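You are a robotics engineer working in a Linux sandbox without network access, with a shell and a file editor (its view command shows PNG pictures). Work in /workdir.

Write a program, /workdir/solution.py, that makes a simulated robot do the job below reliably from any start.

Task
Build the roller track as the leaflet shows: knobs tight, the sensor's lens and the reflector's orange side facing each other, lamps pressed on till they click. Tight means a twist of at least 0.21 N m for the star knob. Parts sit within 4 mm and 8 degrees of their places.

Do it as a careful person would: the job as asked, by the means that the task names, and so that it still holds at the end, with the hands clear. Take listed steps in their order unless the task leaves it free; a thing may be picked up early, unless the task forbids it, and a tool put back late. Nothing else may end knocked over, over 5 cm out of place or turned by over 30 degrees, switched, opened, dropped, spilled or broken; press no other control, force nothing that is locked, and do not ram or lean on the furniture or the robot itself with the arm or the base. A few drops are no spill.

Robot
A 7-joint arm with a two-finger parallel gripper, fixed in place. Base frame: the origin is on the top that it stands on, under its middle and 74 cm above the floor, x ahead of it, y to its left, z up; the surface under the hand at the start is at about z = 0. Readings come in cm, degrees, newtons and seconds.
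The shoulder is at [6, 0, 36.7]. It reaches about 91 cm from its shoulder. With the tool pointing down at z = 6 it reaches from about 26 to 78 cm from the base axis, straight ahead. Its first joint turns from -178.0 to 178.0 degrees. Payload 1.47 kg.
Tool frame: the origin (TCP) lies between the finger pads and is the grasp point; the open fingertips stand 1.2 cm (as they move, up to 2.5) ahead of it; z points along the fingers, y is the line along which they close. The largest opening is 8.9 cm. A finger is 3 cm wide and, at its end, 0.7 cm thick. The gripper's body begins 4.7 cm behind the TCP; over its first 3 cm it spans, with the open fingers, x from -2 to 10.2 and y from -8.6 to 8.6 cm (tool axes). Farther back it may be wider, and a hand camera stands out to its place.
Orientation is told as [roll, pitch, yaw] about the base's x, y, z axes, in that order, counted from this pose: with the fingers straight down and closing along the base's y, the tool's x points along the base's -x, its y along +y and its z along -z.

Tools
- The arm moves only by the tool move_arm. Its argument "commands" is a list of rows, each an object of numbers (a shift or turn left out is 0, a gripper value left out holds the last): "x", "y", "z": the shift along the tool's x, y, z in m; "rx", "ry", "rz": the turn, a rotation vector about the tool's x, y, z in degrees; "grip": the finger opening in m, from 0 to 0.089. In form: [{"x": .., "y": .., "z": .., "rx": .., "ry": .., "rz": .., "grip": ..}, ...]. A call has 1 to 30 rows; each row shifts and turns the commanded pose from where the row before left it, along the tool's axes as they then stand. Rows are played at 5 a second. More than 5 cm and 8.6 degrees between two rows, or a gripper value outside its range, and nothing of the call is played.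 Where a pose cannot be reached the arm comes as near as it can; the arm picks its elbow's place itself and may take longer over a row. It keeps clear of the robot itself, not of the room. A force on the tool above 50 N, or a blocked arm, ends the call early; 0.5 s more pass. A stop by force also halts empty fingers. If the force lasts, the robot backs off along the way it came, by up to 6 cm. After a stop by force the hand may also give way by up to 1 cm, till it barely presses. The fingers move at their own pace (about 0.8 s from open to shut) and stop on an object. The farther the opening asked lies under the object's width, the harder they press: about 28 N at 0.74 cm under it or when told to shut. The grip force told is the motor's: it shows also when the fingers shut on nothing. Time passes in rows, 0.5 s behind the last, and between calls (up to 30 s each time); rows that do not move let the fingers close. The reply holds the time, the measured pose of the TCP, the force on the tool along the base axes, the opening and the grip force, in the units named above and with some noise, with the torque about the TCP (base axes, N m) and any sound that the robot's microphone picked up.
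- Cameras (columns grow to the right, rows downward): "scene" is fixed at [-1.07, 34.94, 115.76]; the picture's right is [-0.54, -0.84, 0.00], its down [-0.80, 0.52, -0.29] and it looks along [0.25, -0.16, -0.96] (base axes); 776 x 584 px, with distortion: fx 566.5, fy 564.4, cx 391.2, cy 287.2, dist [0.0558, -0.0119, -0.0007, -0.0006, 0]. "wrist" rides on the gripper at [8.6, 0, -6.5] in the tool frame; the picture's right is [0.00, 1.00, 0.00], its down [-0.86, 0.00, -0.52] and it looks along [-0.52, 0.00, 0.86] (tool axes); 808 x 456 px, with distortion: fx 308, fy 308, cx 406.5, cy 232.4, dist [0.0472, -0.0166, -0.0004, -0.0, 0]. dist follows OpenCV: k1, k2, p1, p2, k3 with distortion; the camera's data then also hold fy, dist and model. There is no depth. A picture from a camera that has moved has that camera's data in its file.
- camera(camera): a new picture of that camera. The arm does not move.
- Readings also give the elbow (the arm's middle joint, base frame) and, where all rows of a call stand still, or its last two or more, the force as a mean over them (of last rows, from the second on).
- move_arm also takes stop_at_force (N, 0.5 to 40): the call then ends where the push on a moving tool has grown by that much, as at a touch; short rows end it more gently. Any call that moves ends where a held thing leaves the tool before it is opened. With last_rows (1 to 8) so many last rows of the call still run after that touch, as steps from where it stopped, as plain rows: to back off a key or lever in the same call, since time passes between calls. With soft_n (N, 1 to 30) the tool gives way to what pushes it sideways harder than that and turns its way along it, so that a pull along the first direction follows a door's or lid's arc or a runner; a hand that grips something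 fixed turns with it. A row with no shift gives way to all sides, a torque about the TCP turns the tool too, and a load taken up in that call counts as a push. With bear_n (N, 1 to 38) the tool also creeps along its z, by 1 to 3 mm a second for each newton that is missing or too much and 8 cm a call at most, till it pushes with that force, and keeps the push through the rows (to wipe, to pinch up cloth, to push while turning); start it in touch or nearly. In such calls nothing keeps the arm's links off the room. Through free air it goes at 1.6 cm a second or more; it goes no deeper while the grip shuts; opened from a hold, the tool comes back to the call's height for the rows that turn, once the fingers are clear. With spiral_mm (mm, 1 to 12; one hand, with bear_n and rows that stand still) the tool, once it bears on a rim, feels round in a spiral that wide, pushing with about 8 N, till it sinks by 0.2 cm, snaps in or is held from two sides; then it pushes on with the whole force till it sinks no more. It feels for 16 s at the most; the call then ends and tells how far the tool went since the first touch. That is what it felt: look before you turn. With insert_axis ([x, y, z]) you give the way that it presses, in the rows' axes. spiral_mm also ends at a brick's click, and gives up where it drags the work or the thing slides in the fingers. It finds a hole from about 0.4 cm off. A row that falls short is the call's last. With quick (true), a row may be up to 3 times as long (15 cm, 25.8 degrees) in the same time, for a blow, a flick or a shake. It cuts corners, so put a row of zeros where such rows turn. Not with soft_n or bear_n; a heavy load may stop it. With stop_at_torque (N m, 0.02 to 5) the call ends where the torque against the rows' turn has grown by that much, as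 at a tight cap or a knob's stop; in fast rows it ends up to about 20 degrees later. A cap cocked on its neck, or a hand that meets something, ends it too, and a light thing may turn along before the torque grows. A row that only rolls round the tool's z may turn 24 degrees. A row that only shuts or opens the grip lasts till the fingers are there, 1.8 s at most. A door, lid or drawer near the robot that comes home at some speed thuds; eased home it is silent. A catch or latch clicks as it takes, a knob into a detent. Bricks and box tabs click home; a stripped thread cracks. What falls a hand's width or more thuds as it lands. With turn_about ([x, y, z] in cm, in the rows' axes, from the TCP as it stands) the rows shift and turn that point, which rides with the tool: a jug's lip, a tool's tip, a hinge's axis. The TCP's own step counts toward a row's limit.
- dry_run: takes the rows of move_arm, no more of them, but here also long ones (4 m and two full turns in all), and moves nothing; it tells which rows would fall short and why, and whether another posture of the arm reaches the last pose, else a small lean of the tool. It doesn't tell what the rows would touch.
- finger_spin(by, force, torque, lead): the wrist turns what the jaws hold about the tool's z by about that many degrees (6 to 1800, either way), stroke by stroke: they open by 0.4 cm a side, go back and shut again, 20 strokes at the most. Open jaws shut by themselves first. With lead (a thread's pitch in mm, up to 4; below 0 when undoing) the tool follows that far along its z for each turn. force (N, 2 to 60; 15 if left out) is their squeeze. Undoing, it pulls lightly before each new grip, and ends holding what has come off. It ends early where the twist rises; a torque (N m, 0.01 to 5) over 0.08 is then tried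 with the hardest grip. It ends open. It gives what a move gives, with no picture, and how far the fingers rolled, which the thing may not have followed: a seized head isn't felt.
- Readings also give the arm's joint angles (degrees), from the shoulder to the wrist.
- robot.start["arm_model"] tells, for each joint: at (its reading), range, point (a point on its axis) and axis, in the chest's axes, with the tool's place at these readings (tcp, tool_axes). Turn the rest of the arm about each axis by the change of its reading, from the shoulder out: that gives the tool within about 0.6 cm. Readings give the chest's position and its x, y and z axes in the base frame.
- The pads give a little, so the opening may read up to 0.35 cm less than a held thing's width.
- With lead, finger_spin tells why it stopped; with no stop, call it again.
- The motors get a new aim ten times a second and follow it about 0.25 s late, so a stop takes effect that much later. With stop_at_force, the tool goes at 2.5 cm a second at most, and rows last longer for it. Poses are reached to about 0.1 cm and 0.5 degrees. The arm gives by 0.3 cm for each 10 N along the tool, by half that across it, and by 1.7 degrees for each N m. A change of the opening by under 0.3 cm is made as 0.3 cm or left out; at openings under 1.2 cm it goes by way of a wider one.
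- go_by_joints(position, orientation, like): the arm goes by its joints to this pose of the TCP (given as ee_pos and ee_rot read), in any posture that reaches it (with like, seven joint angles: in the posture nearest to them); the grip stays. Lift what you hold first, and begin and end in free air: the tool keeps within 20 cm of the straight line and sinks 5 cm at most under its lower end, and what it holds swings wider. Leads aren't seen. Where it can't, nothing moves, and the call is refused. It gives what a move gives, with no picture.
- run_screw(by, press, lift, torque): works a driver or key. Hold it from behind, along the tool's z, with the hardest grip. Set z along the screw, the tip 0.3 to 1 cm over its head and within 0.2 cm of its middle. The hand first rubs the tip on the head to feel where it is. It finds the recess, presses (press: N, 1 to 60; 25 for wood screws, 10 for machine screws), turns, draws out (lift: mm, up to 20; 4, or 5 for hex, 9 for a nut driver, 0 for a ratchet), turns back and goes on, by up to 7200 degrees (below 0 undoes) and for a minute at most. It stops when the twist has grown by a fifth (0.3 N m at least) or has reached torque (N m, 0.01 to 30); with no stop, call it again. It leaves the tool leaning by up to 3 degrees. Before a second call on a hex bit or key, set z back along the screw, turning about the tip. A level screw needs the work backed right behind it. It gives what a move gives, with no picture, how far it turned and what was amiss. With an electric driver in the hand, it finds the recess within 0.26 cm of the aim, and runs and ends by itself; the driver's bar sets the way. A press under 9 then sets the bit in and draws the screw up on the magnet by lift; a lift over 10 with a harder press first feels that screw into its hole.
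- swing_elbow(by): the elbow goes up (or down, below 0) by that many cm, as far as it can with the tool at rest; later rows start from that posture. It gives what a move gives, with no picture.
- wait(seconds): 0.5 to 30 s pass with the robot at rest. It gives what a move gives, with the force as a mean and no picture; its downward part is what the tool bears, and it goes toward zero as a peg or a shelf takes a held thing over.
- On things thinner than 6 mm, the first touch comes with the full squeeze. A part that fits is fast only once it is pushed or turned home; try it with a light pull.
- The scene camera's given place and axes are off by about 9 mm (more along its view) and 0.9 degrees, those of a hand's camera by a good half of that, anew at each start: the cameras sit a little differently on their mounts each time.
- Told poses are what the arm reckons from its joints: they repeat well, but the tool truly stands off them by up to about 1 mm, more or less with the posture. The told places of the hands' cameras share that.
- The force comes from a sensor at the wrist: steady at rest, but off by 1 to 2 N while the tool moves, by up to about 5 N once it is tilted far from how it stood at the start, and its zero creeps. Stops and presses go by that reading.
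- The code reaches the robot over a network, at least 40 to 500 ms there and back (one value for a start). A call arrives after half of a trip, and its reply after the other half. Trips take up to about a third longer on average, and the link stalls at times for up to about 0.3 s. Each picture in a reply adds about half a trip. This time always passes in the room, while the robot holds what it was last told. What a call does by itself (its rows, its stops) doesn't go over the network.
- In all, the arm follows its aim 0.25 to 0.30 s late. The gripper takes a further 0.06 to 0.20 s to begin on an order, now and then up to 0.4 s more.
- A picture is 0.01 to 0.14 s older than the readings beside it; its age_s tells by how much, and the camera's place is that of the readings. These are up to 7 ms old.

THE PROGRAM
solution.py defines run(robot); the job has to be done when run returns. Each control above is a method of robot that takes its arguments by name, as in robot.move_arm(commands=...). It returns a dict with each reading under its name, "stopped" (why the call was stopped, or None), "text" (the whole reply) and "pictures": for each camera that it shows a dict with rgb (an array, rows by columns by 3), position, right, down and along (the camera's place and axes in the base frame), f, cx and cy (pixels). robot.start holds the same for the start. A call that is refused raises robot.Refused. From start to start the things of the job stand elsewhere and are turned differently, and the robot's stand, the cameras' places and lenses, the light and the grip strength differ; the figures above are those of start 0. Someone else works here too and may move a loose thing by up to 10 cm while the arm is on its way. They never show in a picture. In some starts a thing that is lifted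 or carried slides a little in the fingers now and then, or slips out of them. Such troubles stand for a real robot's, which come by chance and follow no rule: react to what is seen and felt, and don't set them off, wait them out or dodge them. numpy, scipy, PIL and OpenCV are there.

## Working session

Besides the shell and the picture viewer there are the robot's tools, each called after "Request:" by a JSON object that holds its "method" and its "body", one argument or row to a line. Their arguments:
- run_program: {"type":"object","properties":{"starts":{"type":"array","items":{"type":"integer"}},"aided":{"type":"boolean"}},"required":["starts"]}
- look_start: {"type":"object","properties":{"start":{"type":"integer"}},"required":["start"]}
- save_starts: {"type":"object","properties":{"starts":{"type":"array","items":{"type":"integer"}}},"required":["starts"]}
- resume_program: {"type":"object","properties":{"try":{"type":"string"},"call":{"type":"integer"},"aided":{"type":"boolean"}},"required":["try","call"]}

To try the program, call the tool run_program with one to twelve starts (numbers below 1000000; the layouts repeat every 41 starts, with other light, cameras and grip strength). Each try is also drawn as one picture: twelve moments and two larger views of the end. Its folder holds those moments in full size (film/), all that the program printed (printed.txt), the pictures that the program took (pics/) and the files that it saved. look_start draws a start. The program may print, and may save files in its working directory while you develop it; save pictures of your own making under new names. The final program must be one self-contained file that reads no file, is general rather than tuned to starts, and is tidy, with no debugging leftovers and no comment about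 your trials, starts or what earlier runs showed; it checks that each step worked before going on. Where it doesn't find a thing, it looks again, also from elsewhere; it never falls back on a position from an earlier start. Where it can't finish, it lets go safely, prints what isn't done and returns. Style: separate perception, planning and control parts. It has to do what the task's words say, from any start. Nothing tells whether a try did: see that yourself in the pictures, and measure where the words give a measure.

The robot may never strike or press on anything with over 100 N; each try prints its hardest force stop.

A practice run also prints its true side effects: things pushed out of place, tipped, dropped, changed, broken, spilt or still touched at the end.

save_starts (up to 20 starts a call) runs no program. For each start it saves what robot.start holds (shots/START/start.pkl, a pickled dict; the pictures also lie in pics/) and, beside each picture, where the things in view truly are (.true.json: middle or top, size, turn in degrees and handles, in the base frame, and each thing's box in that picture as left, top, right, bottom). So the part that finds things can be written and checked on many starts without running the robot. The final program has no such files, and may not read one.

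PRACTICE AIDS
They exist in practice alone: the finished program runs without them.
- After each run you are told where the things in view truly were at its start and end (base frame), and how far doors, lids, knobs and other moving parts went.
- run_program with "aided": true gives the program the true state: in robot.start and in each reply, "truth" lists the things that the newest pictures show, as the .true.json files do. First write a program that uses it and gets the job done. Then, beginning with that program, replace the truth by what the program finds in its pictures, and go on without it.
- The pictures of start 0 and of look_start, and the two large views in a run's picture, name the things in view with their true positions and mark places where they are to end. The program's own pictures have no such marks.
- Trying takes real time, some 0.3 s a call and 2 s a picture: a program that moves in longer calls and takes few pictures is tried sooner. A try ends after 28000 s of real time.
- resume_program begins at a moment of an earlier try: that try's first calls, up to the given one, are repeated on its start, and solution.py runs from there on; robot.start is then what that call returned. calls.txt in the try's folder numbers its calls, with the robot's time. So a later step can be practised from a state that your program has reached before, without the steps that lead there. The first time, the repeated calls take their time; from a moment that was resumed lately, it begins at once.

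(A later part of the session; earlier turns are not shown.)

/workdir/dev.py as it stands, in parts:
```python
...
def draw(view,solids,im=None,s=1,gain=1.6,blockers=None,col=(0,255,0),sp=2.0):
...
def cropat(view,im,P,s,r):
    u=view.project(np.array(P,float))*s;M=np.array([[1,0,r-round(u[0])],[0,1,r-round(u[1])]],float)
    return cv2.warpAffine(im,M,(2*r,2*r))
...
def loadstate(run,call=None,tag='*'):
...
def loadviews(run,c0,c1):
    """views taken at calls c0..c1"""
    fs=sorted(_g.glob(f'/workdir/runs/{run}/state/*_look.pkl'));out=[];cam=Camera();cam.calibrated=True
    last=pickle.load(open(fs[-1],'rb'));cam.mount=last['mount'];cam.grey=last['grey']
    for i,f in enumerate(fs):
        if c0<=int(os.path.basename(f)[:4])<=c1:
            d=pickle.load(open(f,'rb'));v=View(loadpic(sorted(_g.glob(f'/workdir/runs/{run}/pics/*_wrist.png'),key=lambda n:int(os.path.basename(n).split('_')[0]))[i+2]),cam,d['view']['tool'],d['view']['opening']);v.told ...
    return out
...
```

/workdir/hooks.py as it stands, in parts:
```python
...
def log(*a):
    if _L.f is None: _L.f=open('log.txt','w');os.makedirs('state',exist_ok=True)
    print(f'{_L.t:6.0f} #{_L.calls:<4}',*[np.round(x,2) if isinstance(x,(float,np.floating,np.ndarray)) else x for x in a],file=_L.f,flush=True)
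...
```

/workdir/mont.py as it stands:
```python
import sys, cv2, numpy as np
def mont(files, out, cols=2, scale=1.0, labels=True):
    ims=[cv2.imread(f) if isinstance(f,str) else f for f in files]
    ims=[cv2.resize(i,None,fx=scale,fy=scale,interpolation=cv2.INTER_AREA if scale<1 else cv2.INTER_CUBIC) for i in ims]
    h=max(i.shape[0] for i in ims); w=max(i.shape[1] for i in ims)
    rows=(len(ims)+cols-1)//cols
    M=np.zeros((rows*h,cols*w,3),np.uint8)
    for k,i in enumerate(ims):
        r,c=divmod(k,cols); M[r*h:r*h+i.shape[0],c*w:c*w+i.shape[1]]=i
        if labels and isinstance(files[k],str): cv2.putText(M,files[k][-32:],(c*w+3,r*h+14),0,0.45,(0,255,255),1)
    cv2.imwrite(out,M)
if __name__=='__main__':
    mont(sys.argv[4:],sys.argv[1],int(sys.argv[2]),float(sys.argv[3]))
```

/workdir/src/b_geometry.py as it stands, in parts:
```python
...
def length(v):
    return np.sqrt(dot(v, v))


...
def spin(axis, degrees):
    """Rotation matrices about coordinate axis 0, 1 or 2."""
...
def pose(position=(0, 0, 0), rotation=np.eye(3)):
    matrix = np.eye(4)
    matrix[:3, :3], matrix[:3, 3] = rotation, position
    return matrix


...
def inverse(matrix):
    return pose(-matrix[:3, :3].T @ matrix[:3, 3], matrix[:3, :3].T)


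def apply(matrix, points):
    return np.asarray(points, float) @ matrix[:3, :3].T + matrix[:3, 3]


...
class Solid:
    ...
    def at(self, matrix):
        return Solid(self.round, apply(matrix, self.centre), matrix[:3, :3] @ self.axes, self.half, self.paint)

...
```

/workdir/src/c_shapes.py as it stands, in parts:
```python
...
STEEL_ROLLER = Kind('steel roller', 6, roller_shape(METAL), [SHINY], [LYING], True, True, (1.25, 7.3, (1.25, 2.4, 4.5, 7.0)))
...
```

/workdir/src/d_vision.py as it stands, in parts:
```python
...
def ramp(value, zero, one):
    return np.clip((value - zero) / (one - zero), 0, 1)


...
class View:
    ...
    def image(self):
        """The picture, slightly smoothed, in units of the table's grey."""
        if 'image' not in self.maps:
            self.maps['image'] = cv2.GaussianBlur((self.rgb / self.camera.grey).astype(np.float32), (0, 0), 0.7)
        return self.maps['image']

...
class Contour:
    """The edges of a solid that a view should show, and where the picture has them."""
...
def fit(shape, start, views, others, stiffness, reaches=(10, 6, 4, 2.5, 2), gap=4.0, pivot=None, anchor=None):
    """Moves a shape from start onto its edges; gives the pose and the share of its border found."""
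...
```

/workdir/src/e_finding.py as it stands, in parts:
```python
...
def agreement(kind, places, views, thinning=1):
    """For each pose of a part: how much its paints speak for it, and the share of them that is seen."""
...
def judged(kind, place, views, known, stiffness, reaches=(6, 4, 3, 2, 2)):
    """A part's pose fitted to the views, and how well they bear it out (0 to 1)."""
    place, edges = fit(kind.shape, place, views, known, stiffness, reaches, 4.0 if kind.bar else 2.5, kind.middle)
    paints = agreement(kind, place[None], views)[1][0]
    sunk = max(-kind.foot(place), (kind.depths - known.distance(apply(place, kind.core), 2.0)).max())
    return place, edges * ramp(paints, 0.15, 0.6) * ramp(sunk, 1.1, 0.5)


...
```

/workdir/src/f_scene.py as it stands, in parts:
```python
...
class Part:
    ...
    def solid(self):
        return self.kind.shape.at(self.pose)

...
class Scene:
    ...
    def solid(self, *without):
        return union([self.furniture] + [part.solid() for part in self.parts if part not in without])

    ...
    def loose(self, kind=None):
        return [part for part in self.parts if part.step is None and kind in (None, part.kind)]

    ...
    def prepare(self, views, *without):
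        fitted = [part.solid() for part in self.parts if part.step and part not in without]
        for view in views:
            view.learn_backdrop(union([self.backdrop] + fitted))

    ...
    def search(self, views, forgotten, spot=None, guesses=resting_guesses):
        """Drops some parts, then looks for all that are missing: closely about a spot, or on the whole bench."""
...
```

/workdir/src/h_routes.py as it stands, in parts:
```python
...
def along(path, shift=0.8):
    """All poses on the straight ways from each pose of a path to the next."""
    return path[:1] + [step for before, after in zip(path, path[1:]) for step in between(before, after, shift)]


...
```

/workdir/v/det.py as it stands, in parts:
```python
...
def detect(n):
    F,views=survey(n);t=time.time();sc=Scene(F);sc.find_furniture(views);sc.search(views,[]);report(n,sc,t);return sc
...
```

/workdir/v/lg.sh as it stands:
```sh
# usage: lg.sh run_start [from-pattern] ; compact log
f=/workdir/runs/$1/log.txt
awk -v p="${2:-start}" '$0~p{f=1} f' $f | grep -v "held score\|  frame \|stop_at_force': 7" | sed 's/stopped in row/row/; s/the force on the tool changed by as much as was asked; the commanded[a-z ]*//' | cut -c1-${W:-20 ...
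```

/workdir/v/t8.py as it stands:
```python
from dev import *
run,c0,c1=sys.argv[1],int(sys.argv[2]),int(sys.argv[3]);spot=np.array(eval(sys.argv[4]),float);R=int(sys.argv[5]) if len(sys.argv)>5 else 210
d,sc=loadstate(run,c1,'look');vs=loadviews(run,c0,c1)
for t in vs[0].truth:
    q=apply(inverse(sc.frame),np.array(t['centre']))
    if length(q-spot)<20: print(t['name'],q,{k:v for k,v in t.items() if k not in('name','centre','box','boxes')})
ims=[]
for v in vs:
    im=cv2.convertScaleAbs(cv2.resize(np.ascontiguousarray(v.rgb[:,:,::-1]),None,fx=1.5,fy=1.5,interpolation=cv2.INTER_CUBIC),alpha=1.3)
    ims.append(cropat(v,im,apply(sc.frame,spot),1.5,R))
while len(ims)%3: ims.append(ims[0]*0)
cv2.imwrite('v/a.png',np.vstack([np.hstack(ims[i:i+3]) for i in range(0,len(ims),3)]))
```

```bash
cd /workdir && for r in runs/02[7-9]* runs/03*; do [ -f $r/log.txt ] && awk -v r=$(basename $r) '/SETBACK/{s=$0} /look_again/{l=$0; if (s!="") {print r, substr(s,1,110) " || " substr(l,15,70); s=""}}' $r/log.txt; done | cut -c1-200
```

```text
027_start0    422 #229  SETBACK the end stop slipped out of the fingers [] || look_again ['end stop'] [27.97 34.88  2.  ]
027_start0    572 #309  SETBACK the fingers did not close on the star knob [('star knob', array([ 16.4, -16.5,   1.5]))] || look_again ['star knob'] [ 16.43 -16.54   1.48]
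027_start9    193 #103  SETBACK the steel roller slipped out of the fingers [] || look_again ['steel roller'] [-11.68  36.09   1.97]
027_start9   1565 #509  SETBACK the sensor is not where it was [('sensor', array([-20.5, -35.9,   4. ]))] || look_again ['sensor'] [-20.47 -35.92   3.98]
031_start1   1328 #469  SETBACK the reflector is not where it was [('reflector', array([  9.1, -51.7,   4. ]))] || look_again ['reflector'] [  9.09 -51.67   3.99]
031_start28    948 #414  SETBACK the fingers did not close on the star knob [('star knob', array([  3.1, -27. ,   1.9]))] || look_again ['star knob'] [  3.07 -27.03   1.93]
031_start4    705 #345  SETBACK the fingers did not close on the star knob [('star knob', array([ 17.9, -16.8,   1.5]))] || look_again ['star knob'] [ 17.87 -16.8    1.48]
031_start6    178 #88   SETBACK the steel roller slipped out of the fingers [] || look_again ['steel roller'] [ 0.04 13.73  1.99]
031_start6    601 #317  SETBACK the star knob slipped out of the fingers [] || look_again ['star knob'] [-17.34  31.6    1.99]
031_start6   1424 #518  SETBACK the star knob slipped out of the fingers [] || look_again ['star knob'] [ -0.07 -54.05   2.  ]
032_start19    154 #85   SETBACK the fingers did not get to the steel roller [('steel roller', array([-21.7,  18.9,   1.3] || look_again ['steel roller'] [-21.68  18.9    1.25]
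032_start19    192 #106  SETBACK the fingers did not get to the steel roller [('steel roller', array([-21.6,  18.9,   1.2] || look_again ['steel roller'] [-21.64  18.92   1.24]
032_start19    226 #126  SETBACK the fingers did not get to the steel roller [('steel roller', array([-21.7,  18.9,   1.2] || look_again ['steel roller'] [-21.71  18.88   1.25]
032_start19    264 #147  SETBACK the fingers did not get to the steel roller [('steel roller', array([-21.7,  18.9,   1.2] || look_again ['steel roller'] [-21.69  18.9    1.24]
032_start19    301 #168  SETBACK the fingers did not get to the steel roller [('steel roller', array([-21.6,  18.9,   1.2] || look_again ['steel roller'] [-21.63  18.94   1.25]
032_start19    336 #188  SETBACK the fingers did not get to the steel roller [('steel roller', array([-21.6,  18.9,   1.2] || look_again ['steel roller'] [-21.63  18.9    1.24]
032_start2    609 #308  SETBACK the steel roller was left where the hand was [('steel roller', array([-0.1,  8.6,  7.9])) || look_again ['steel roller'] [-0.12  8.64  7.86]
032_start2   1246 #597  SETBACK the steel roller was left where the hand was [('steel roller', array([-0.1,  8.6,  7.9])) || look_again ['steel roller'] [-0.06  8.62  7.92]
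032_start2   2500 #931  SETBACK the reflector is not where it was [('reflector', array([ -4.3, -40.2,   5.2]))] || look_again ['reflector'] [ -4.3  -40.22   5.2 ]
032_start22    137 #88   SETBACK the fingers did not close on the star knob [('star knob', array([ -2.6, -10.4,   1.5]))] || look_again ['star knob'] [ -2.59 -10.44   1.48]
032_start22    639 #361  SETBACK the steel roller is not where it was [('steel roller', array([0. , 4.7, 4.6]))] || look_again ['steel roller'] [0.02 4.67 4.63]
032_start22    893 #481  SETBACK the guide rail is not where it was [('guide rail', array([  3. , -32.1,   1.2]))] || look_again ['guide rail'] [  2.97 -32.07   1.18]
032_start22   2043 #787  SETBACK the sensor is not where it was [('sensor', array([-24.5, -53.5,   0.7]))] || look_again ['sensor'] [-24.46 -53.48   0.66]
032_start7    611 #312  SETBACK the fingers did not close on the steel roller [('steel roller', array([0.4, 8.7, 7.5]))] || look_again ['steel roller'] [0.38 8.72 7.46]
033_start16    362 #190  SETBACK the steel roller slipped out of the fingers [] || look_again ['steel roller'] [15.   35.89  2.  ]
033_start16    524 #277  SETBACK the end stop slipped out of the fingers [] || look_again ['end stop'] [ 0.07 -8.75  2.  ]
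033_start16    656 #324  SETBACK the fingers did not close on the end stop [('end stop', array([ 0.2, -4.2,  6.8]))] || look_again ['end stop'] [ 0.19 -4.18  6.84]
033_start16    707 #351  SETBACK the fingers did not close on the end stop [('end stop', array([ 0.4, -0.8,  6.8]))] || look_again ['end stop'] [ 0.41 -0.77  6.83]
033_start16    778 #392  SETBACK the end stop does not sit as it should [('end stop', array([-8.4, 35.5,  5.2]))] || look_again ['end stop'] [-8.39 35.53  5.23]
033_start16    895 #457  SETBACK the end stop slipped out of the fingers [] || look_again ['end stop'] [-7.23 35.19  2.  ]
033_start16    934 #478  SETBACK the fingers did not close on the end stop [('end stop', array([-2.9, 35.7,  3.1]))] || look_again ['end stop'] [-2.93 35.67  3.06]
033_start16    970 #498  SETBACK the fingers did not close on the end stop [('end stop', array([ 0.7, 36. ,  3. ]))] || look_again ['end stop'] [ 0.67 35.99  3.05]
033_start16   1006 #518  SETBACK the fingers did not close on the end stop [('end stop', array([ 4. , 36.1,  3. ]))] || look_again ['end stop'] [ 4.01 36.08  3.05]
033_start16   1042 #538  SETBACK the fingers did not close on the end stop [('end stop', array([ 7.7, 36.1,  3.1]))] || look_again ['end stop'] [ 7.75 36.14  3.05]
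033_start16   1078 #559  SETBACK the fingers did not close on the end stop [('end stop', array([11.5, 36. ,  3.1]))] || look_again ['end stop'] [11.48 35.99  3.05]
033_start16   1125 #580  SETBACK the fingers did not close on the end stop [('end stop', array([15.1, 36. ,  3.1]))] || look_again ['end stop'] [15.15 35.97  3.05]
033_start16   1162 #601  SETBACK the fingers did not close on the end stop [('end stop', array([18.7, 35.8,  3.1]))] || look_again ['end stop'] [18.74 35.81  3.11]
033_start16   1227 #638  SETBACK the guide rail is not where it was [('guide rail', array([ -2.1, -32.7,   1.9]))] || look_again ['guide rail'] [ -2.1  -32.74   1.9 ]
033_start16   1788 #779  SETBACK the star knob slipped out of the fingers [] || look_again ['star knob'] [-17.65 -52.14   2.01]
033_start19    728 #370  SETBACK the star knob slipped out of the fingers [] || look_again ['star knob'] [ 4.99 13.18  2.01]
033_start19   1139 #481  SETBACK the fingers did not close on the star knob [('star knob', array([ 20.2, -49.2,   1.5]))] || look_again ['star knob'] [ 20.17 -49.2    1.49]
033_start21    588 #330  SETBACK the fingers did not close on the star knob [('star knob', array([ 19.7, -40.7,   1.5]))] || look_again ['star knob'] [ 19.66 -40.73   1.47]
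033_start21   1697 #613  SETBACK the green lamp slipped out of the fingers [] || look_again ['green lamp'] [10.7   2.97  1.98]
033_start23    592 #315  SETBACK the guide rail slipped out of the fingers [] || look_again ['guide rail'] [ 6.41 -9.34  2.01]
033_start23    686 #352  SETBACK the guide rail does not sit as it should [('guide rail', array([12.1, 53.1,  2.1]))] || look_again ['guide rail'] [12.1  53.11  2.07]
033_start23    800 #411  SETBACK the reflector is not where it was [('reflector', array([ -5.9, -32.3,   1.6]))] || look_again ['reflector'] [ -5.92 -32.35   1.59]
033_start23   1858 #658  SETBACK the reflector is not where it was [('reflector', array([ -5.9, -32.4,   1.6]))] || look_again ['reflector'] [ -5.89 -32.36   1.58]
033_start23   2003 #729  SETBACK the reflector is not where it was [('reflector', array([ -5.9, -32.3,   1.6]))] || look_again ['reflector'] [ -5.9  -32.33   1.59]
033_start23   2148 #802  SETBACK the reflector is not where it was [('reflector', array([ -5.9, -32.3,   1.6]))] || look_again ['reflector'] [ -5.9  -32.34   1.59]
033_start24    480 #262  SETBACK the guide rail slipped out of the fingers [] || look_again ['guide rail'] [ 12.17 -22.29   2.  ]
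033_start26    190 #106  SETBACK the fingers did not get to the star knob [('star knob', array([  5.9, -10.5,   1.5]))] || look_again ['star knob'] [  5.91 -10.51   1.47]
033_start26   3672 #290  SETBACK the arm did not get through [] || look_again [] [0. 0. 6.]
033_start5    596 #252  SETBACK the end stop slipped out of the fingers [] || look_again ['end stop'] [29.07 21.23  1.99]
033_start5   1235 #443  SETBACK the guide rail is not where it was [('guide rail', array([  3. , -31.9,   1.2]))] || look_again ['guide rail'] [  3.   -31.88   1.19]
033_start5   2176 #648  SETBACK the star knob slipped out of the fingers [] || look_again ['star knob'] [ -4.53 -25.55   2.  ]
033_start5   2231 #672  SETBACK the star knob slipped out of the fingers [] || look_again ['star knob'] [ -1.17 -32.87   2.  ]
034_start10   1063 #462  SETBACK the star knob slipped out of the fingers [] || look_again ['star knob'] [ 12.19 -14.37   1.99]
034_start10   2070 #752  SETBACK the reflector is not where it was [('reflector', array([12.6, -4. ,  8.1]))] || look_again ['reflector'] [12.64 -3.95  8.14]
034_start10   2168 #808  SETBACK the reflector does not sit as it should [('reflector', array([12.5, -4. ,  8.2]))] || look_again ['reflector'] [12.53 -4.    8.21]
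034_start10   2331 #887  SETBACK the reflector does not sit as it should [('reflector', array([12.6, -4. ,  8.2]))] || look_again ['reflector'] [12.57 -3.99  8.21]
034_start10   2494 #967  SETBACK the reflector does not sit as it should [('reflector', array([12.5, -4. ,  8.2]))] || look_again ['reflector'] [12.54 -3.98  8.21]
034_start10   2656 #1047 SETBACK the reflector does not sit as it should [('reflector', array([12.6, -4. ,  8.2]))] || look_again ['reflector'] [12.56 -3.98  8.21]
034_start11    507 #260  SETBACK the brake roller slipped out of the fingers [] || look_again ['brake roller'] [31.41 -0.97  2.  ]
034_start11    525 #271  SETBACK the brake roller is not where it was [('brake roller', array([39.4, 22.9,  1.2]))] || look_again ['brake roller'] [39.43 22.93  1.24]
034_start11    686 #349  SETBACK the end stop was left where the hand was [('end stop', array([17.6, 34.5,  5.9]))] || look_again ['end stop'] [17.6  34.47  5.92]
034_start11    822 #416  SETBACK the end stop was left where the hand was [('end stop', array([17.6, 34.3,  5.6]))] || look_again ['end stop'] [17.61 34.3   5.58]
034_start13    610 #305  SETBACK the guide rail slipped out of the fingers [] || look_again ['guide rail'] [  6.48 -11.24   2.  ]
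034_start13    664 #321  SETBACK the guide rail is not where it was [('guide rail', array([ 31.6, -17.3,   6.9]))] || look_again ['guide rail'] [ 31.57 -17.31   6.94]
034_start13    734 #352  SETBACK the guide rail does not sit as it should [('guide rail', array([ 12. , -27.1,   2.1]))] || look_again ['guide rail'] [ 12.04 -27.09   2.07]
034_start14    623 #360  SETBACK the star knob is not where it was [('star knob', array([-11.4, -50.8,   1.5]))] || look_again ['star knob'] [-11.41 -50.85   1.48]
034_start14   1753 #658  SETBACK the red lamp slipped out of the fingers [] || look_again ['red lamp'] [16.6   0.64  2.  ]
034_start14   1899 #736  SETBACK the reflector is not where it was [('reflector', array([12.5, -4. ,  8.2]))] || look_again ['reflector'] [12.51 -4.    8.16]
034_start14   1954 #760  SETBACK the reflector is not where it was [('reflector', array([-8.2, 22.8,  2.3]))] || look_again ['reflector'] [-8.15 22.81  2.31]
034_start14   2170 #864  SETBACK the reflector does not sit as it should [('reflector', array([12.5, -4.1,  8.2]))] || look_again ['reflector'] [12.52 -4.07  8.21]
034_start14   2315 #940  SETBACK the reflector does not sit as it should [('reflector', array([12.5, -4.1,  8.2]))] || look_again ['reflector'] [12.51 -4.06  8.21]
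034_start14   2481 #1019 SETBACK the reflector does not sit as it should [('reflector', array([12.5, -4.1,  8.2]))] || look_again ['reflector'] [12.53 -4.05  8.21]
034_start14   2625 #1095 SETBACK the reflector does not sit as it should [('reflector', array([12.6, -4.1,  8.2]))] || look_again ['reflector'] [12.57 -4.06  8.21]
034_start15    617 #305  SETBACK the guide rail does not sit as it should [('guide rail', array([-9.7,  1.4,  7.4]))] || look_again ['guide rail'] [-9.72  1.42  7.37]
034_start15    764 #356  SETBACK the steel roller is not where it was [('steel roller', array([-0.6,  3.9,  2. ]))] || look_again ['steel roller'] [-0.59  3.89  2.04]
034_start15   2028 #663  SETBACK the sensor slipped out of the fingers [] || look_again ['sensor'] [ 14.73 -19.28   2.  ]
034_start15   2110 #702  SETBACK the sensor is not where it was [('sensor', array([  5.9, -35.7,   1.4]))] || look_again ['sensor'] [  5.86 -35.73   1.39]
034_start15   2173 #738  SETBACK the sensor does not sit as it should [('sensor', array([ 11.8, -30. ,   4. ]))] || look_again ['sensor'] [ 11.76 -30.04   4.  ]
034_start15   2305 #811  SETBACK the sensor does not sit as it should [('sensor', array([-12.9,  -4. ,   8.2]))] || look_again ['sensor'] [-12.88  -3.95   8.2 ]
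034_start17    168 #103  SETBACK the fingers did not close on the star knob [('star knob', array([ -0.1, -19.8,   1.5]))] || look_again ['star knob'] [ -0.08 -19.78   1.48]
034_start17   1723 #624  SETBACK the green lamp slipped out of the fingers [] || look_again ['green lamp'] [ 19.68 -29.95   2.  ]
034_start17   1872 #702  SETBACK the reflector is not where it was [('reflector', array([12.5, -4. ,  8.2]))] || look_again ['reflector'] [12.53 -4.03  8.19]
034_start17   1993 #758  SETBACK the reflector does not sit as it should [('reflector', array([12.5, -4. ,  8.2]))] || look_again ['reflector'] [12.51 -3.98  8.21]
034_start17   2143 #838  SETBACK the reflector does not sit as it should [('reflector', array([12.5, -4. ,  8.2]))] || look_again ['reflector'] [12.52 -4.02  8.21]
034_start17   2202 #857  SETBACK the reflector is not where it was [('reflector', array([-15. ,   9.4,   3.2]))] || look_again ['reflector'] [-14.96   9.36   3.17]
034_start17   2259 #875  SETBACK the reflector is not where it was [('reflector', array([13.3, 21.4,  1.9]))] || look_again ['reflector'] [13.26 21.41  1.88]
034_start17   2469 #989  SETBACK the reflector does not sit as it should [('reflector', array([12.5, -4. ,  8.2]))] || look_again ['reflector'] [12.53 -3.99  8.21]
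034_start17   2527 #1008 SETBACK the reflector is not where it was [('reflector', array([-15.9,   9.5,   2.1]))] || look_again ['reflector'] [-15.92   9.49   2.09]
034_start17   2591 #1031 SETBACK the reflector is not where it was [('reflector', array([13. ,  9.2,  5.2]))] || look_again ['reflector'] [13.04  9.24  5.18]
034_start17   2643 #1050 SETBACK the reflector is not where it was [('reflector', array([-13.8,  14.8,   6.8]))] || look_again ['reflector'] [-13.79  14.79   6.79]
034_start18   1252 #451  SETBACK the star knob does not sit as it should [('star knob', array([-9.8, 15.3,  8.4]))] || look_again ['star knob'] [-9.8  15.29  8.44]
034_start18   1300 #465  SETBACK the star knob is not where it was [('star knob', array([-9.8, 15.3,  8.4]))] || look_again ['star knob'] [-9.8  15.29  8.44]
034_start18   1681 #552  SETBACK the reflector slipped out of the fingers [] || look_again ['reflector'] [ 11.81 -12.59   1.99]
034_start18   1735 #569  SETBACK the reflector is not where it was [('reflector', array([16. , -8.4,  0.6]))] || look_again ['reflector'] [15.96 -8.35  0.57]
034_start8    205 #103  SETBACK the steel roller slipped out of the fingers [] || look_again ['steel roller'] [2.83 7.7  1.99]
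034_start8    259 #120  SETBACK the steel roller is not where it was [('steel roller', array([ 0.1, 10.9,  4.2]))] || look_again ['steel roller'] [ 0.11 10.88  4.25]
034_start8    446 #172  SETBACK the steel roller slipped out of the fingers [] || look_again ['steel roller'] [27.86 33.36  1.98]
034_start8    578 #215  SETBACK the steel roller does not go in [] || look_again [] [0.   4.05 5.3 ]
034_start8    668 #260  SETBACK the steel roller did not get to its place [] || look_again [] [-0.01  3.98  5.31]
034_start8    780 #317  SETBACK the steel roller was left where the hand was [('steel roller', array([ 30.5, -33.2,   4.  || look_again ['steel roller'] [ 30.54 -33.19   3.99]
034_start8    830 #339  SETBACK the steel roller did not get to its place [] || look_again [] [-0.03  3.99  5.33]
```

```bash
cd /workdir && ./py v/t8.py 034_start8 104 116 "(-8,8,4)" 260; W=220 bash v/lg.sh 034_start8 FAULT | head -30; ./py -c "import cv2;print(cv2.__version__, hasattr(cv2,'createLineSegmentDetector'))"
```

```text
steel roller [0.08 8.59 5.29] {'size': [2.5, 17.6, 2.5], 'yaw': -90.0, 'tilt': 22, 'foot_top_z': [3.7, 6.9]}
steel roller [ 0.08 17.79  5.29] {'size': [2.5, 17.6, 2.5], 'yaw': -90.0, 'tilt': 0, 'foot_top_z': [4.1, 6.5]}
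steel roller [ 0.08 13.29  5.29] {'size': [2.5, 17.6, 2.5], 'yaw': -90.0, 'tilt': 15, 'foot_top_z': [3.8, 6.8]}
steel roller [1.87 3.19 4.39] {'size': [2.5, 17.6, 2.5], 'yaw': 115.0, 'tilt': 137, 'foot_top_z': [-1.1, 9.9]}
   200 #100    FAULT injected steel roller [ 2.81  7.7  16.85]
   205 #103  SETBACK the steel roller slipped out of the fingers []
   206 #104   look_again ['steel roller'] [2.83 7.7  1.99]
   223 #116    search 5 views cpu 5.85 [('steel roller', [-0.7, 10.1, 2.4], -0.0, 0.54)]  []
   223 #116    search 5 views cpu 15.73 [('steel roller', [0.1, 10.9, 4.2], -0.0, 0.59)]  []
   223 #116  ADVANCE roller 4
   223 #116   MOVE SHOVE top=True steel roller at [ 0.1 10.9  4.2] by [2. 0. 0.] lean 0 cost 1.5
   259 #120    refit approach steel roller score 0.12 moved [0.09 0.63] err [-0.04  2.24 -1.04]
   259 #120  SETBACK the steel roller is not where it was [('steel roller', array([ 0.1, 10.9,  4.2]))]
   259 #120   look_again ['steel roller'] [ 0.11 10.88  4.25]
   271 #129    search 4 views cpu 4.56 [('steel roller', [-0.0, 10.9, 4.4], 0.0, 0.46)]  []
   271 #129    search 4 views cpu 12.63 [('steel roller', [1.1, 17.3, 2.0], 0.0, 0.55)]  []
   271 #129  ADVANCE roller 4
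   271 #129   MOVE brake roller at [ 7.9 37.1  2.4] -> [-27.  27.   1.] lean 2,0 cost 0.3,0.1,0.1 op 4.3,4.3 ways 2
   305 #132    refit approach brake roller score 0.76 moved [0.05 0.24] err [ 0.02 -0.03 -0.02]
   312 #134    grasped w 2.44
   330 #144    lowered, above -0.0
   336 #147    refit leave brake roller score 0.81 moved [0.07 0.2 ] err [ 0.07 -0.06  0.04]
   336 #147  ADVANCE roller 4
   336 #147   MOVE brake roller at [-4.7 37.5  2.4] -> [-36.  18.   1.] lean 2,0 cost 0.3,0.1,0.2 op 4.3,4.3 ways 2
   370 #150    refit approach brake roller score 0.76 moved [0.09 0.2 ] err [ 0.04 -0.04 -0.02]
   377 #152    grasped w 2.44
   395 #162    lowered, above 0.01
   400 #165    refit leave brake roller score 0.8 moved [0.08 0.16] err [ 0.08 -0.07  0.04]
   400 #165  ADVANCE roller 4
   400 #165   planned True cpu 7.7
   400 #165   MOVE steel roller at [28.  36.6  1.2] -> roller 4 lean 14,2 cost 4.0,2.0,0.4 op 3.2,3.7 ways 2
   437 #169    refit approach steel roller score 0.53 moved [0.1 0.3] err [ 0.05 -0.03  0.05]
   444 #171    grasped w 2.48
   446 #172        move_arm {'stop_at_force': 15} [27.87 33.36  6.76] w 0.0 F [0.3, -0.1, 0.1] row 6: the held thing left the tool; the commanded pose is now the measured one [] [] 
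4.12.0 True
```

View /workdir/v/a.png

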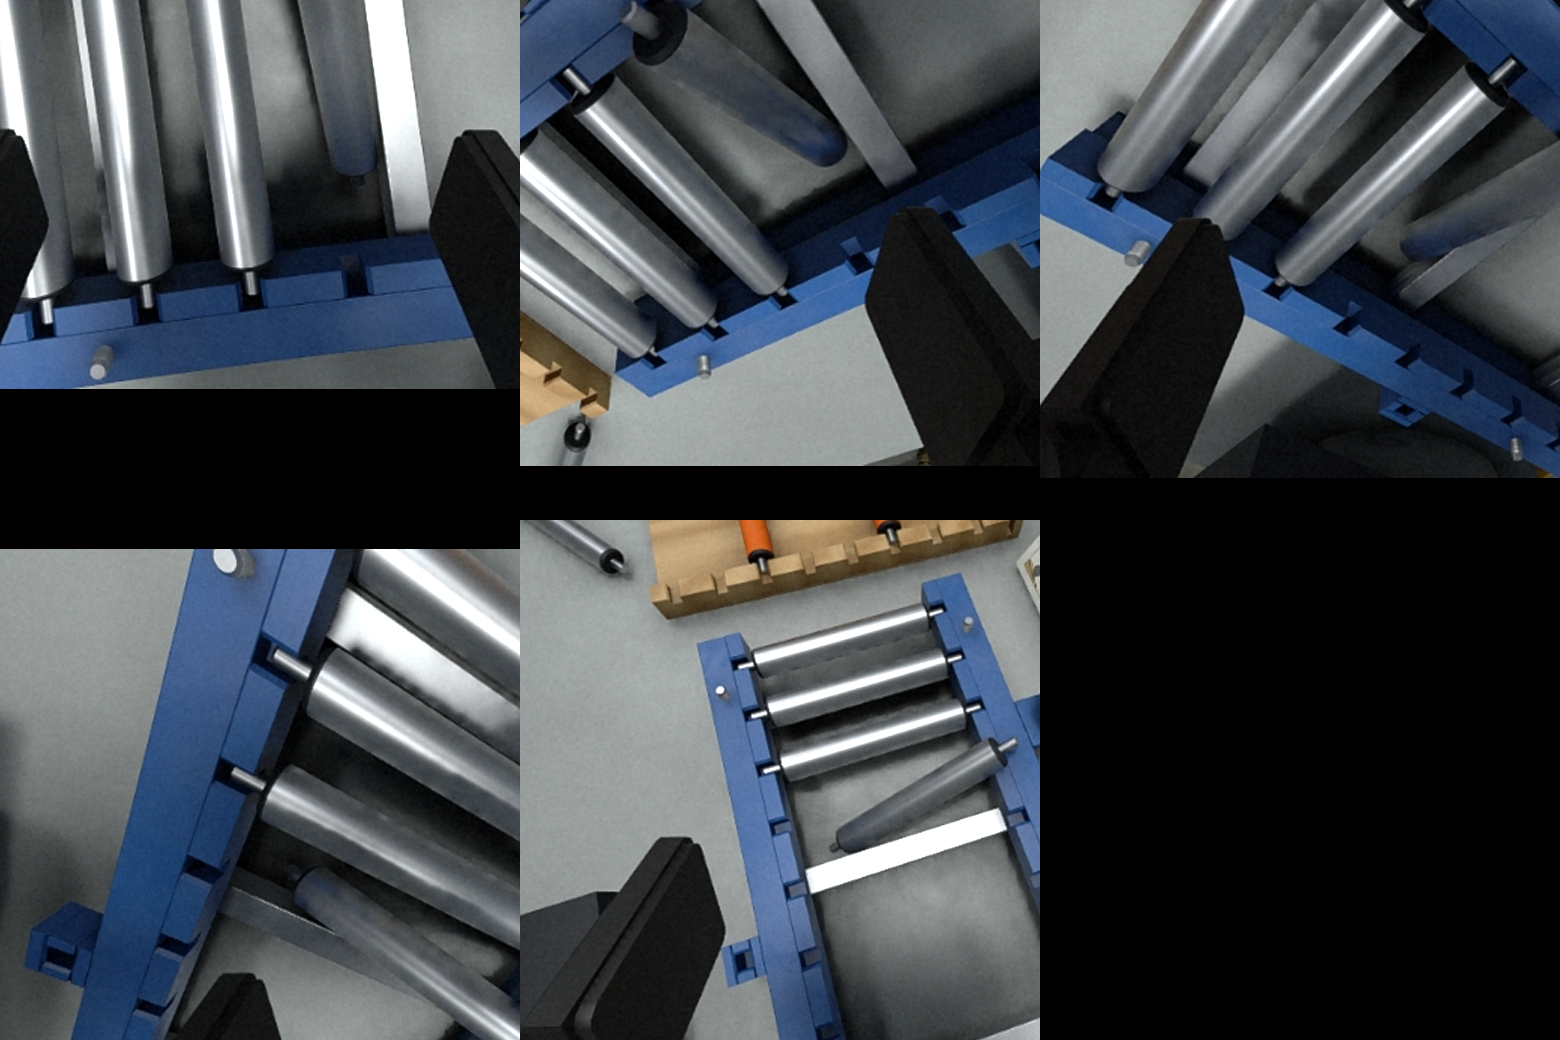

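```bash
cd /workdir && cat > v/t10.py <<'E'
from dev import *
run,c0,c1=sys.argv[1],int(sys.argv[2]),int(sys.argv[3])
d,sc=loadstate(run,c1,'look');vs=loadviews(run,c0,c1)
ims=[]
for v in vs:
    g=np.clip(np.log(cv2.GaussianBlur(v.image().mean(2),(0,0),0.8)+0.12)*95+200,0,255).astype(np.uint8)
    t=time.time();L=cv2.createLineSegmentDetector(cv2.LSD_REFINE_STD,0.8,0.6,1.0).detect(g)[0][:,0]
    L=L[length(L[:,:2]-L[:,2:])>22];print(len(L),time.time()-t)
    im=cv2.cvtColor(g,cv2.COLOR_GRAY2BGR)
    for l in L: cv2.line(im,tuple(l[:2].round().astype(int)),tuple(l[2:].round().astype(int)),(0,0,255),1)
    ims.append(im)
while len(ims)%2: ims.append(ims[0]*0)
cv2.imwrite('v/a.png',np.vstack([np.hstack(ims[i:i+2]) for i in range(0,len(ims),2)]))
E
./py v/t10.py 034_start8 104 116
```

```text
221 0.03218841552734375
204 0.029266834259033203
257 0.03710460662841797
238 0.04036569595336914
243 0.028913259506225586
```

View /workdir/v/a.png

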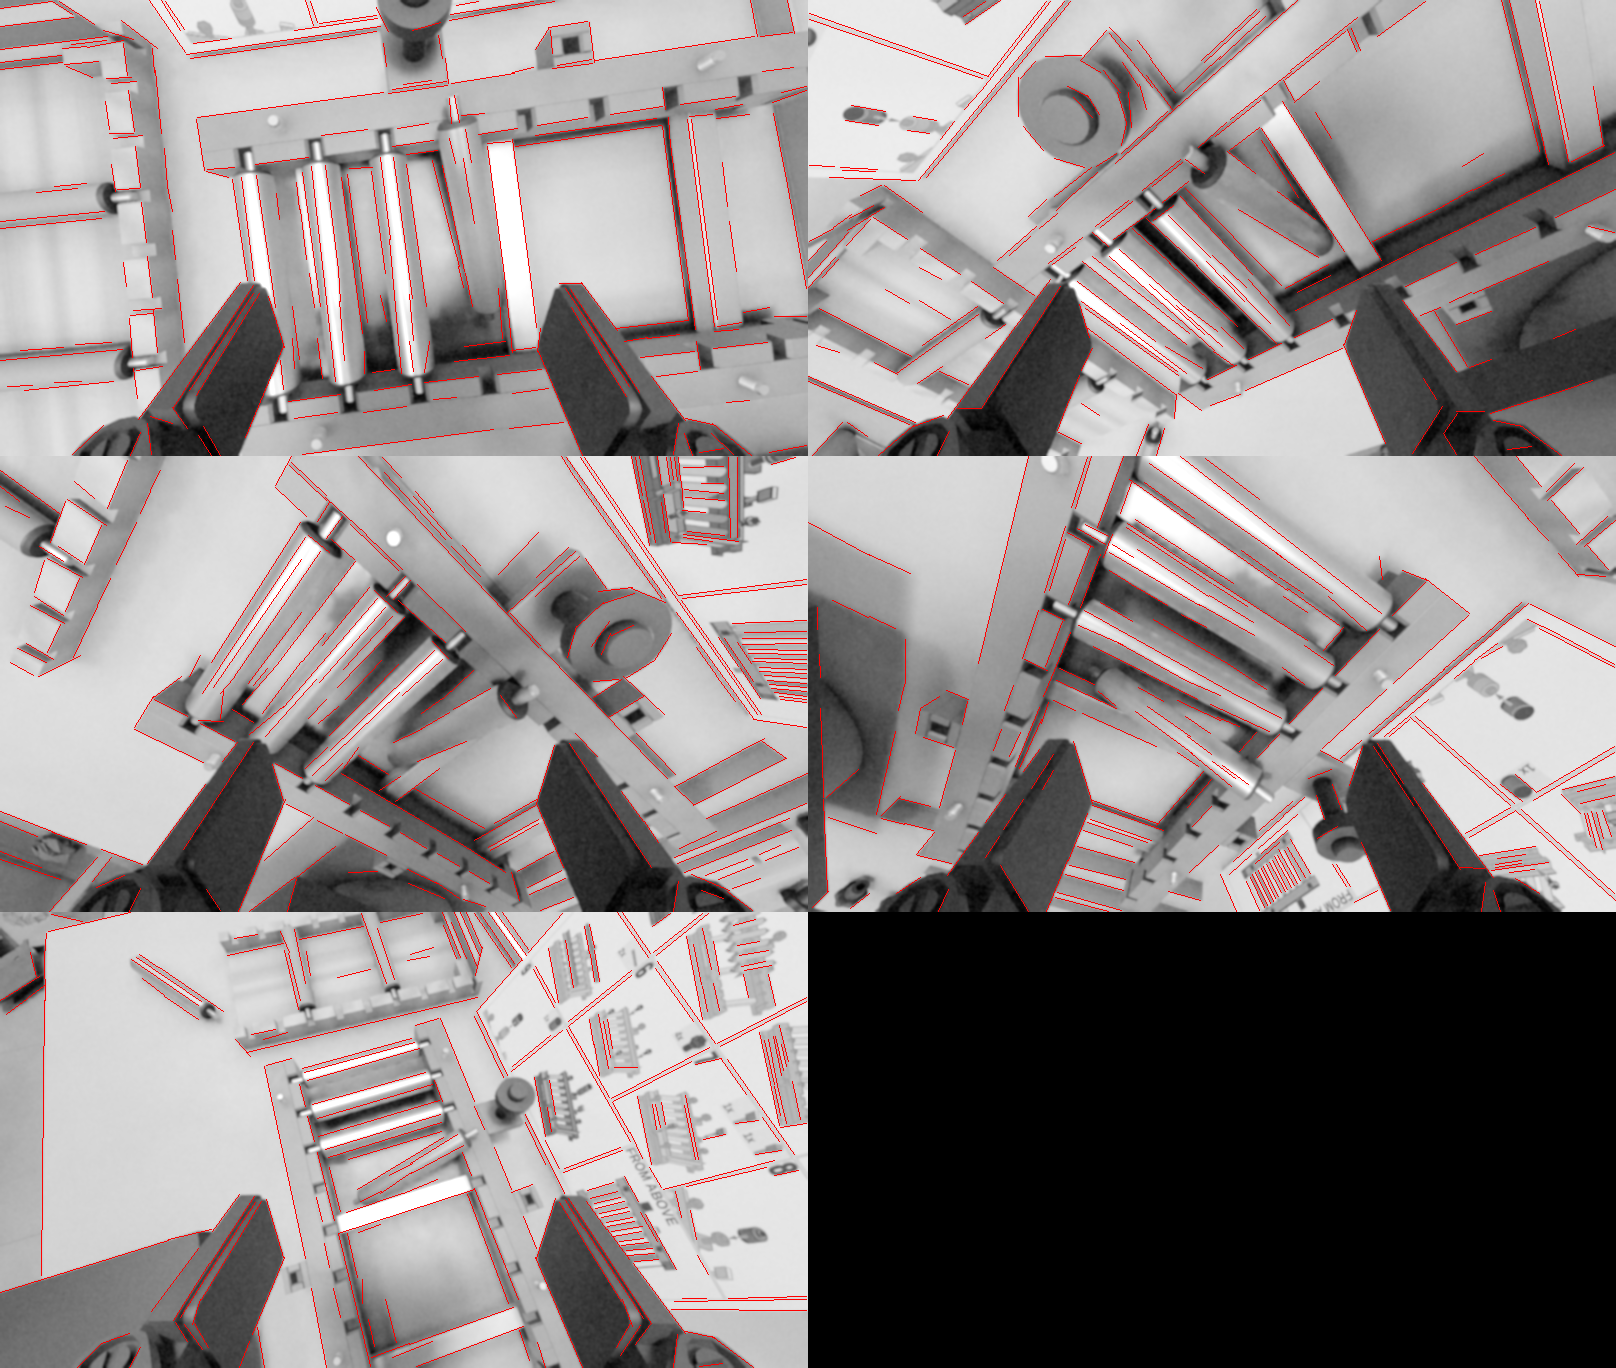

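```bash
cd /workdir && cat > v/t11.py <<'E'
from dev import *
run,c0,c1='034_start8',104,116
d,sc=loadstate(run,c1,'look');vs=loadviews(run,c0,c1);sc.prepare(vs);known=sc.solid();k=STEEL_ROLLER
def rp(c,yaw,el): return sc.frame@pose(c,spin(2,yaw)@spin(1,90-el))
def novel(kind,place,views,known):
    out=[]
    for v in views:
        c=Contour(kind.shape.at(place),v,known,4.0);full=Contour(kind.shape.at(place),v,None,4.0)
        old=Contour(known,v,None,2.0)
        o,q=c.search(2);hit=ramp(q,.05,.4)*ramp(np.abs(o),1.8,.8)
        dd=length(c.pixels[:,None]-old.pixels)<2.5;dd&=np.abs(c.along@old.along.T)>.9
        n=~dd.any(1)&c.border
        out.append((full.border.sum(),c.border.sum(),n.sum(),(hit*n).sum()))
    return np.array(out)
for name,P in (('true',rp((1.87,3.19,4.39),25,25)),('true2',rp((1.87,3.19,4.39),25,21)),('f1',rp((-.7,10.1,2.4),0,0)),('f2',rp((.1,10.9,4.2),0,0)),('f3',rp((1.1,17.3,2.0),0,0))):
    Q,e=fit(k.shape,P,vs,known,loose(k,P),(6,4,3,2,2),4.0,k.middle)
    t=time.time();n=novel(k,Q,vs,known)
    print(name,apply(inverse(sc.frame),Q[:3,3]),Q[:3,2],'edges',round(e,2),'paints',agreement(k,Q[None],vs)[1],'score',judged(k,P,vs,known,loose(k,P))[1],n.sum(0),time.time()-t)
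E
./py v/t11.py
```

```text
true [1.89 3.29 4.39] [0.83 0.36 0.42] edges 0.18 paints [0.47] score 0.018510781189609422 [823.   795.   760.   134.92] 0.9538569450378418
true2 [1.81 3.12 4.56] [0.84 0.41 0.34] edges 0.2 paints [0.46] score 0.043734740461125965 [815.   802.   704.   126.36] 0.9822061061859131
f1 [-0.61 10.12  2.58] [ 1.    0.   -0.01] edges 0.49 paints [0.87] score 0.49012563572727014 [776.  268.  166.   51.7] 0.7752964496612549
f2 [ 0.13 10.9   4.34] [ 1.  0. -0.] edges 0.58 paints [0.81] score 0.582433232699463 [826.  383.  143.   18.9] 0.8469381332397461
f3 [ 1.36 17.19  2.51] [1. 0. 0.] edges 0.75 paints [0.37] score 0.3695628055714009 [744.   194.    47.     9.28] 0.6698794364929199
```

```bash
cd /workdir && cat >> v/t11.py <<'E'
best=[]
for yaw in (21,23,25,27):
  for el in (17,20,23,26):
    P=rp((1.87,3.19,4.39),yaw,el);Q,e=fit(k.shape,P,vs,known,loose(k,P),(4,3,2,2),4.0,k.middle);best.append((e,Q));print(yaw,el,round(e,2),apply(inverse(sc.frame),Q[:3,3]),Q[:3,2])
Q=max(best,key=lambda b:b[0])[1]
print(novel(k,Q,vs,known))
ims=[cropat(v,draw(v,[k.shape.at(Q)],s=2,blockers=known,sp=6),Q[:3,3],2,260) for v in vs]+[np.zeros((520,520,3),np.uint8)]
cv2.imwrite('v/a.png',np.vstack([np.hstack(ims[:3]),np.hstack(ims[3:])]))
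E
./py v/t11.py | tail -22
```

```text
f3 [ 1.36 17.19  2.51] [1. 0. 0.] edges 0.75 paints [0.37] score 0.3695628055714009 [744.   194.    47.     9.28] 0.7096443176269531
21 17 0.17 [1.82 3.16 4.53] [0.89 0.35 0.28]
21 20 0.19 [1.96 3.23 4.27] [0.87 0.33 0.37]
21 23 0.2 [1.91 3.21 4.29] [0.86 0.32 0.39]
21 26 0.23 [1.94 3.29 4.33] [0.84 0.29 0.45]
23 17 0.17 [1.88 3.18 4.35] [0.88 0.38 0.29]
23 20 0.18 [1.88 3.08 4.5 ] [0.86 0.39 0.32]
23 23 0.17 [1.88 3.24 4.36] [0.85 0.35 0.39]
23 26 0.18 [1.91 3.29 4.47] [0.83 0.35 0.44]
25 17 0.2 [1.86 3.14 4.31] [0.87 0.41 0.28]
25 20 0.19 [1.8  3.15 4.49] [0.85 0.41 0.34]
25 23 0.2 [1.76 3.09 4.55] [0.84 0.4  0.36]
25 26 0.17 [1.9  3.24 4.37] [0.82 0.37 0.43]
27 17 0.19 [1.87 3.25 4.39] [0.85 0.43 0.31]
27 20 0.19 [1.85 3.18 4.39] [0.84 0.42 0.33]
27 23 0.2 [1.84 3.17 4.55] [0.83 0.42 0.36]
27 26 0.15 [1.92 3.23 4.43] [0.8  0.4  0.44]
[[181.   172.   146.    25.5 ]
 [184.   166.   157.    41.64]
 [167.   167.   167.    36.41]
 [171.   166.   149.    38.39]
 [121.   106.    94.    24.15]]
```

View /workdir/v/a.png

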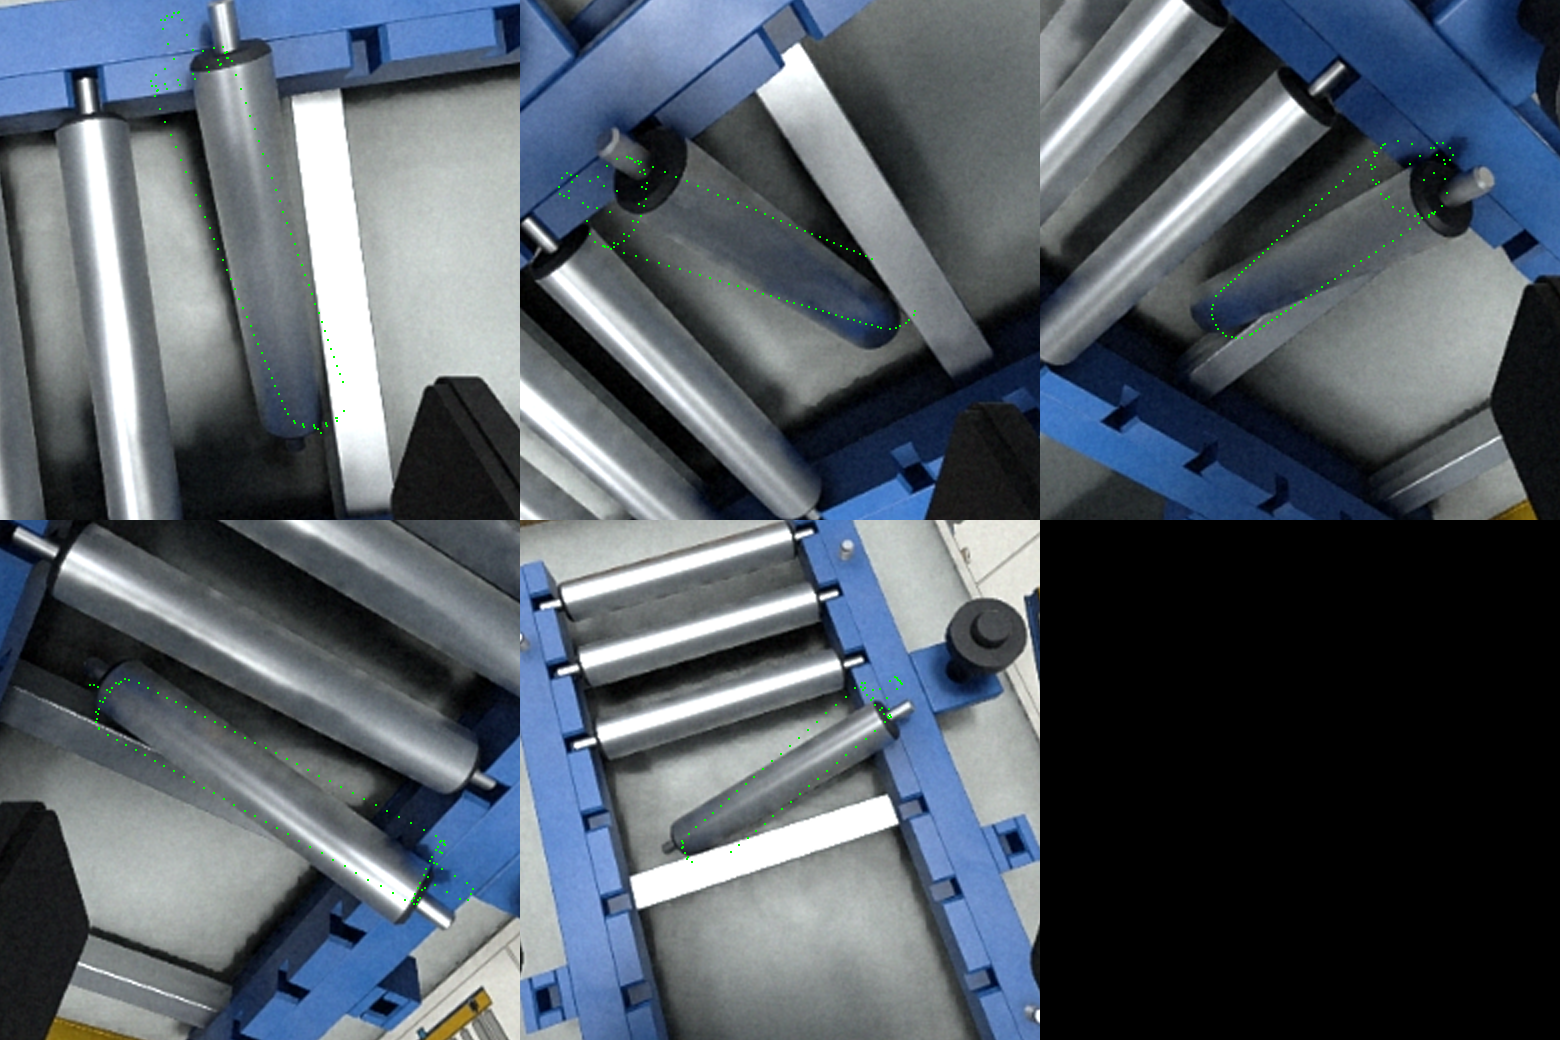

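```bash
cd /workdir && sed -i 's/for yaw in (21,23,25,27)/for yaw in (3,7)/; s/for el in (17,20,23,26)/for el in (24,28)/; s/(4,3,2,2),4.0,k.middle);best/(10,6,4,3,2,2),4.0,k.middle);best/' v/t11.py && echo "print(agreement(k,Q[None],vs),judged(k,Q,vs,known,loose(k,Q))[1])" >> v/t11.py && ./py v/t11.py | tail -10
```

```text
3 24 0.76 [1.81 3.2  4.38] [0.88 0.13 0.45]
3 28 0.76 [1.81 3.2  4.38] [0.88 0.13 0.45]
7 24 0.77 [1.81 3.2  4.38] [0.88 0.13 0.45]
7 28 0.77 [1.81 3.2  4.38] [0.88 0.13 0.45]
[[177.   177.   166.   114.79]
 [184.   184.   174.   148.27]
 [165.   165.   135.   118.97]
 [163.   163.   132.    97.84]
 [118.   116.   101.    80.42]]
(array([31.17]), array([0.65])) 0.7657285699072104
```

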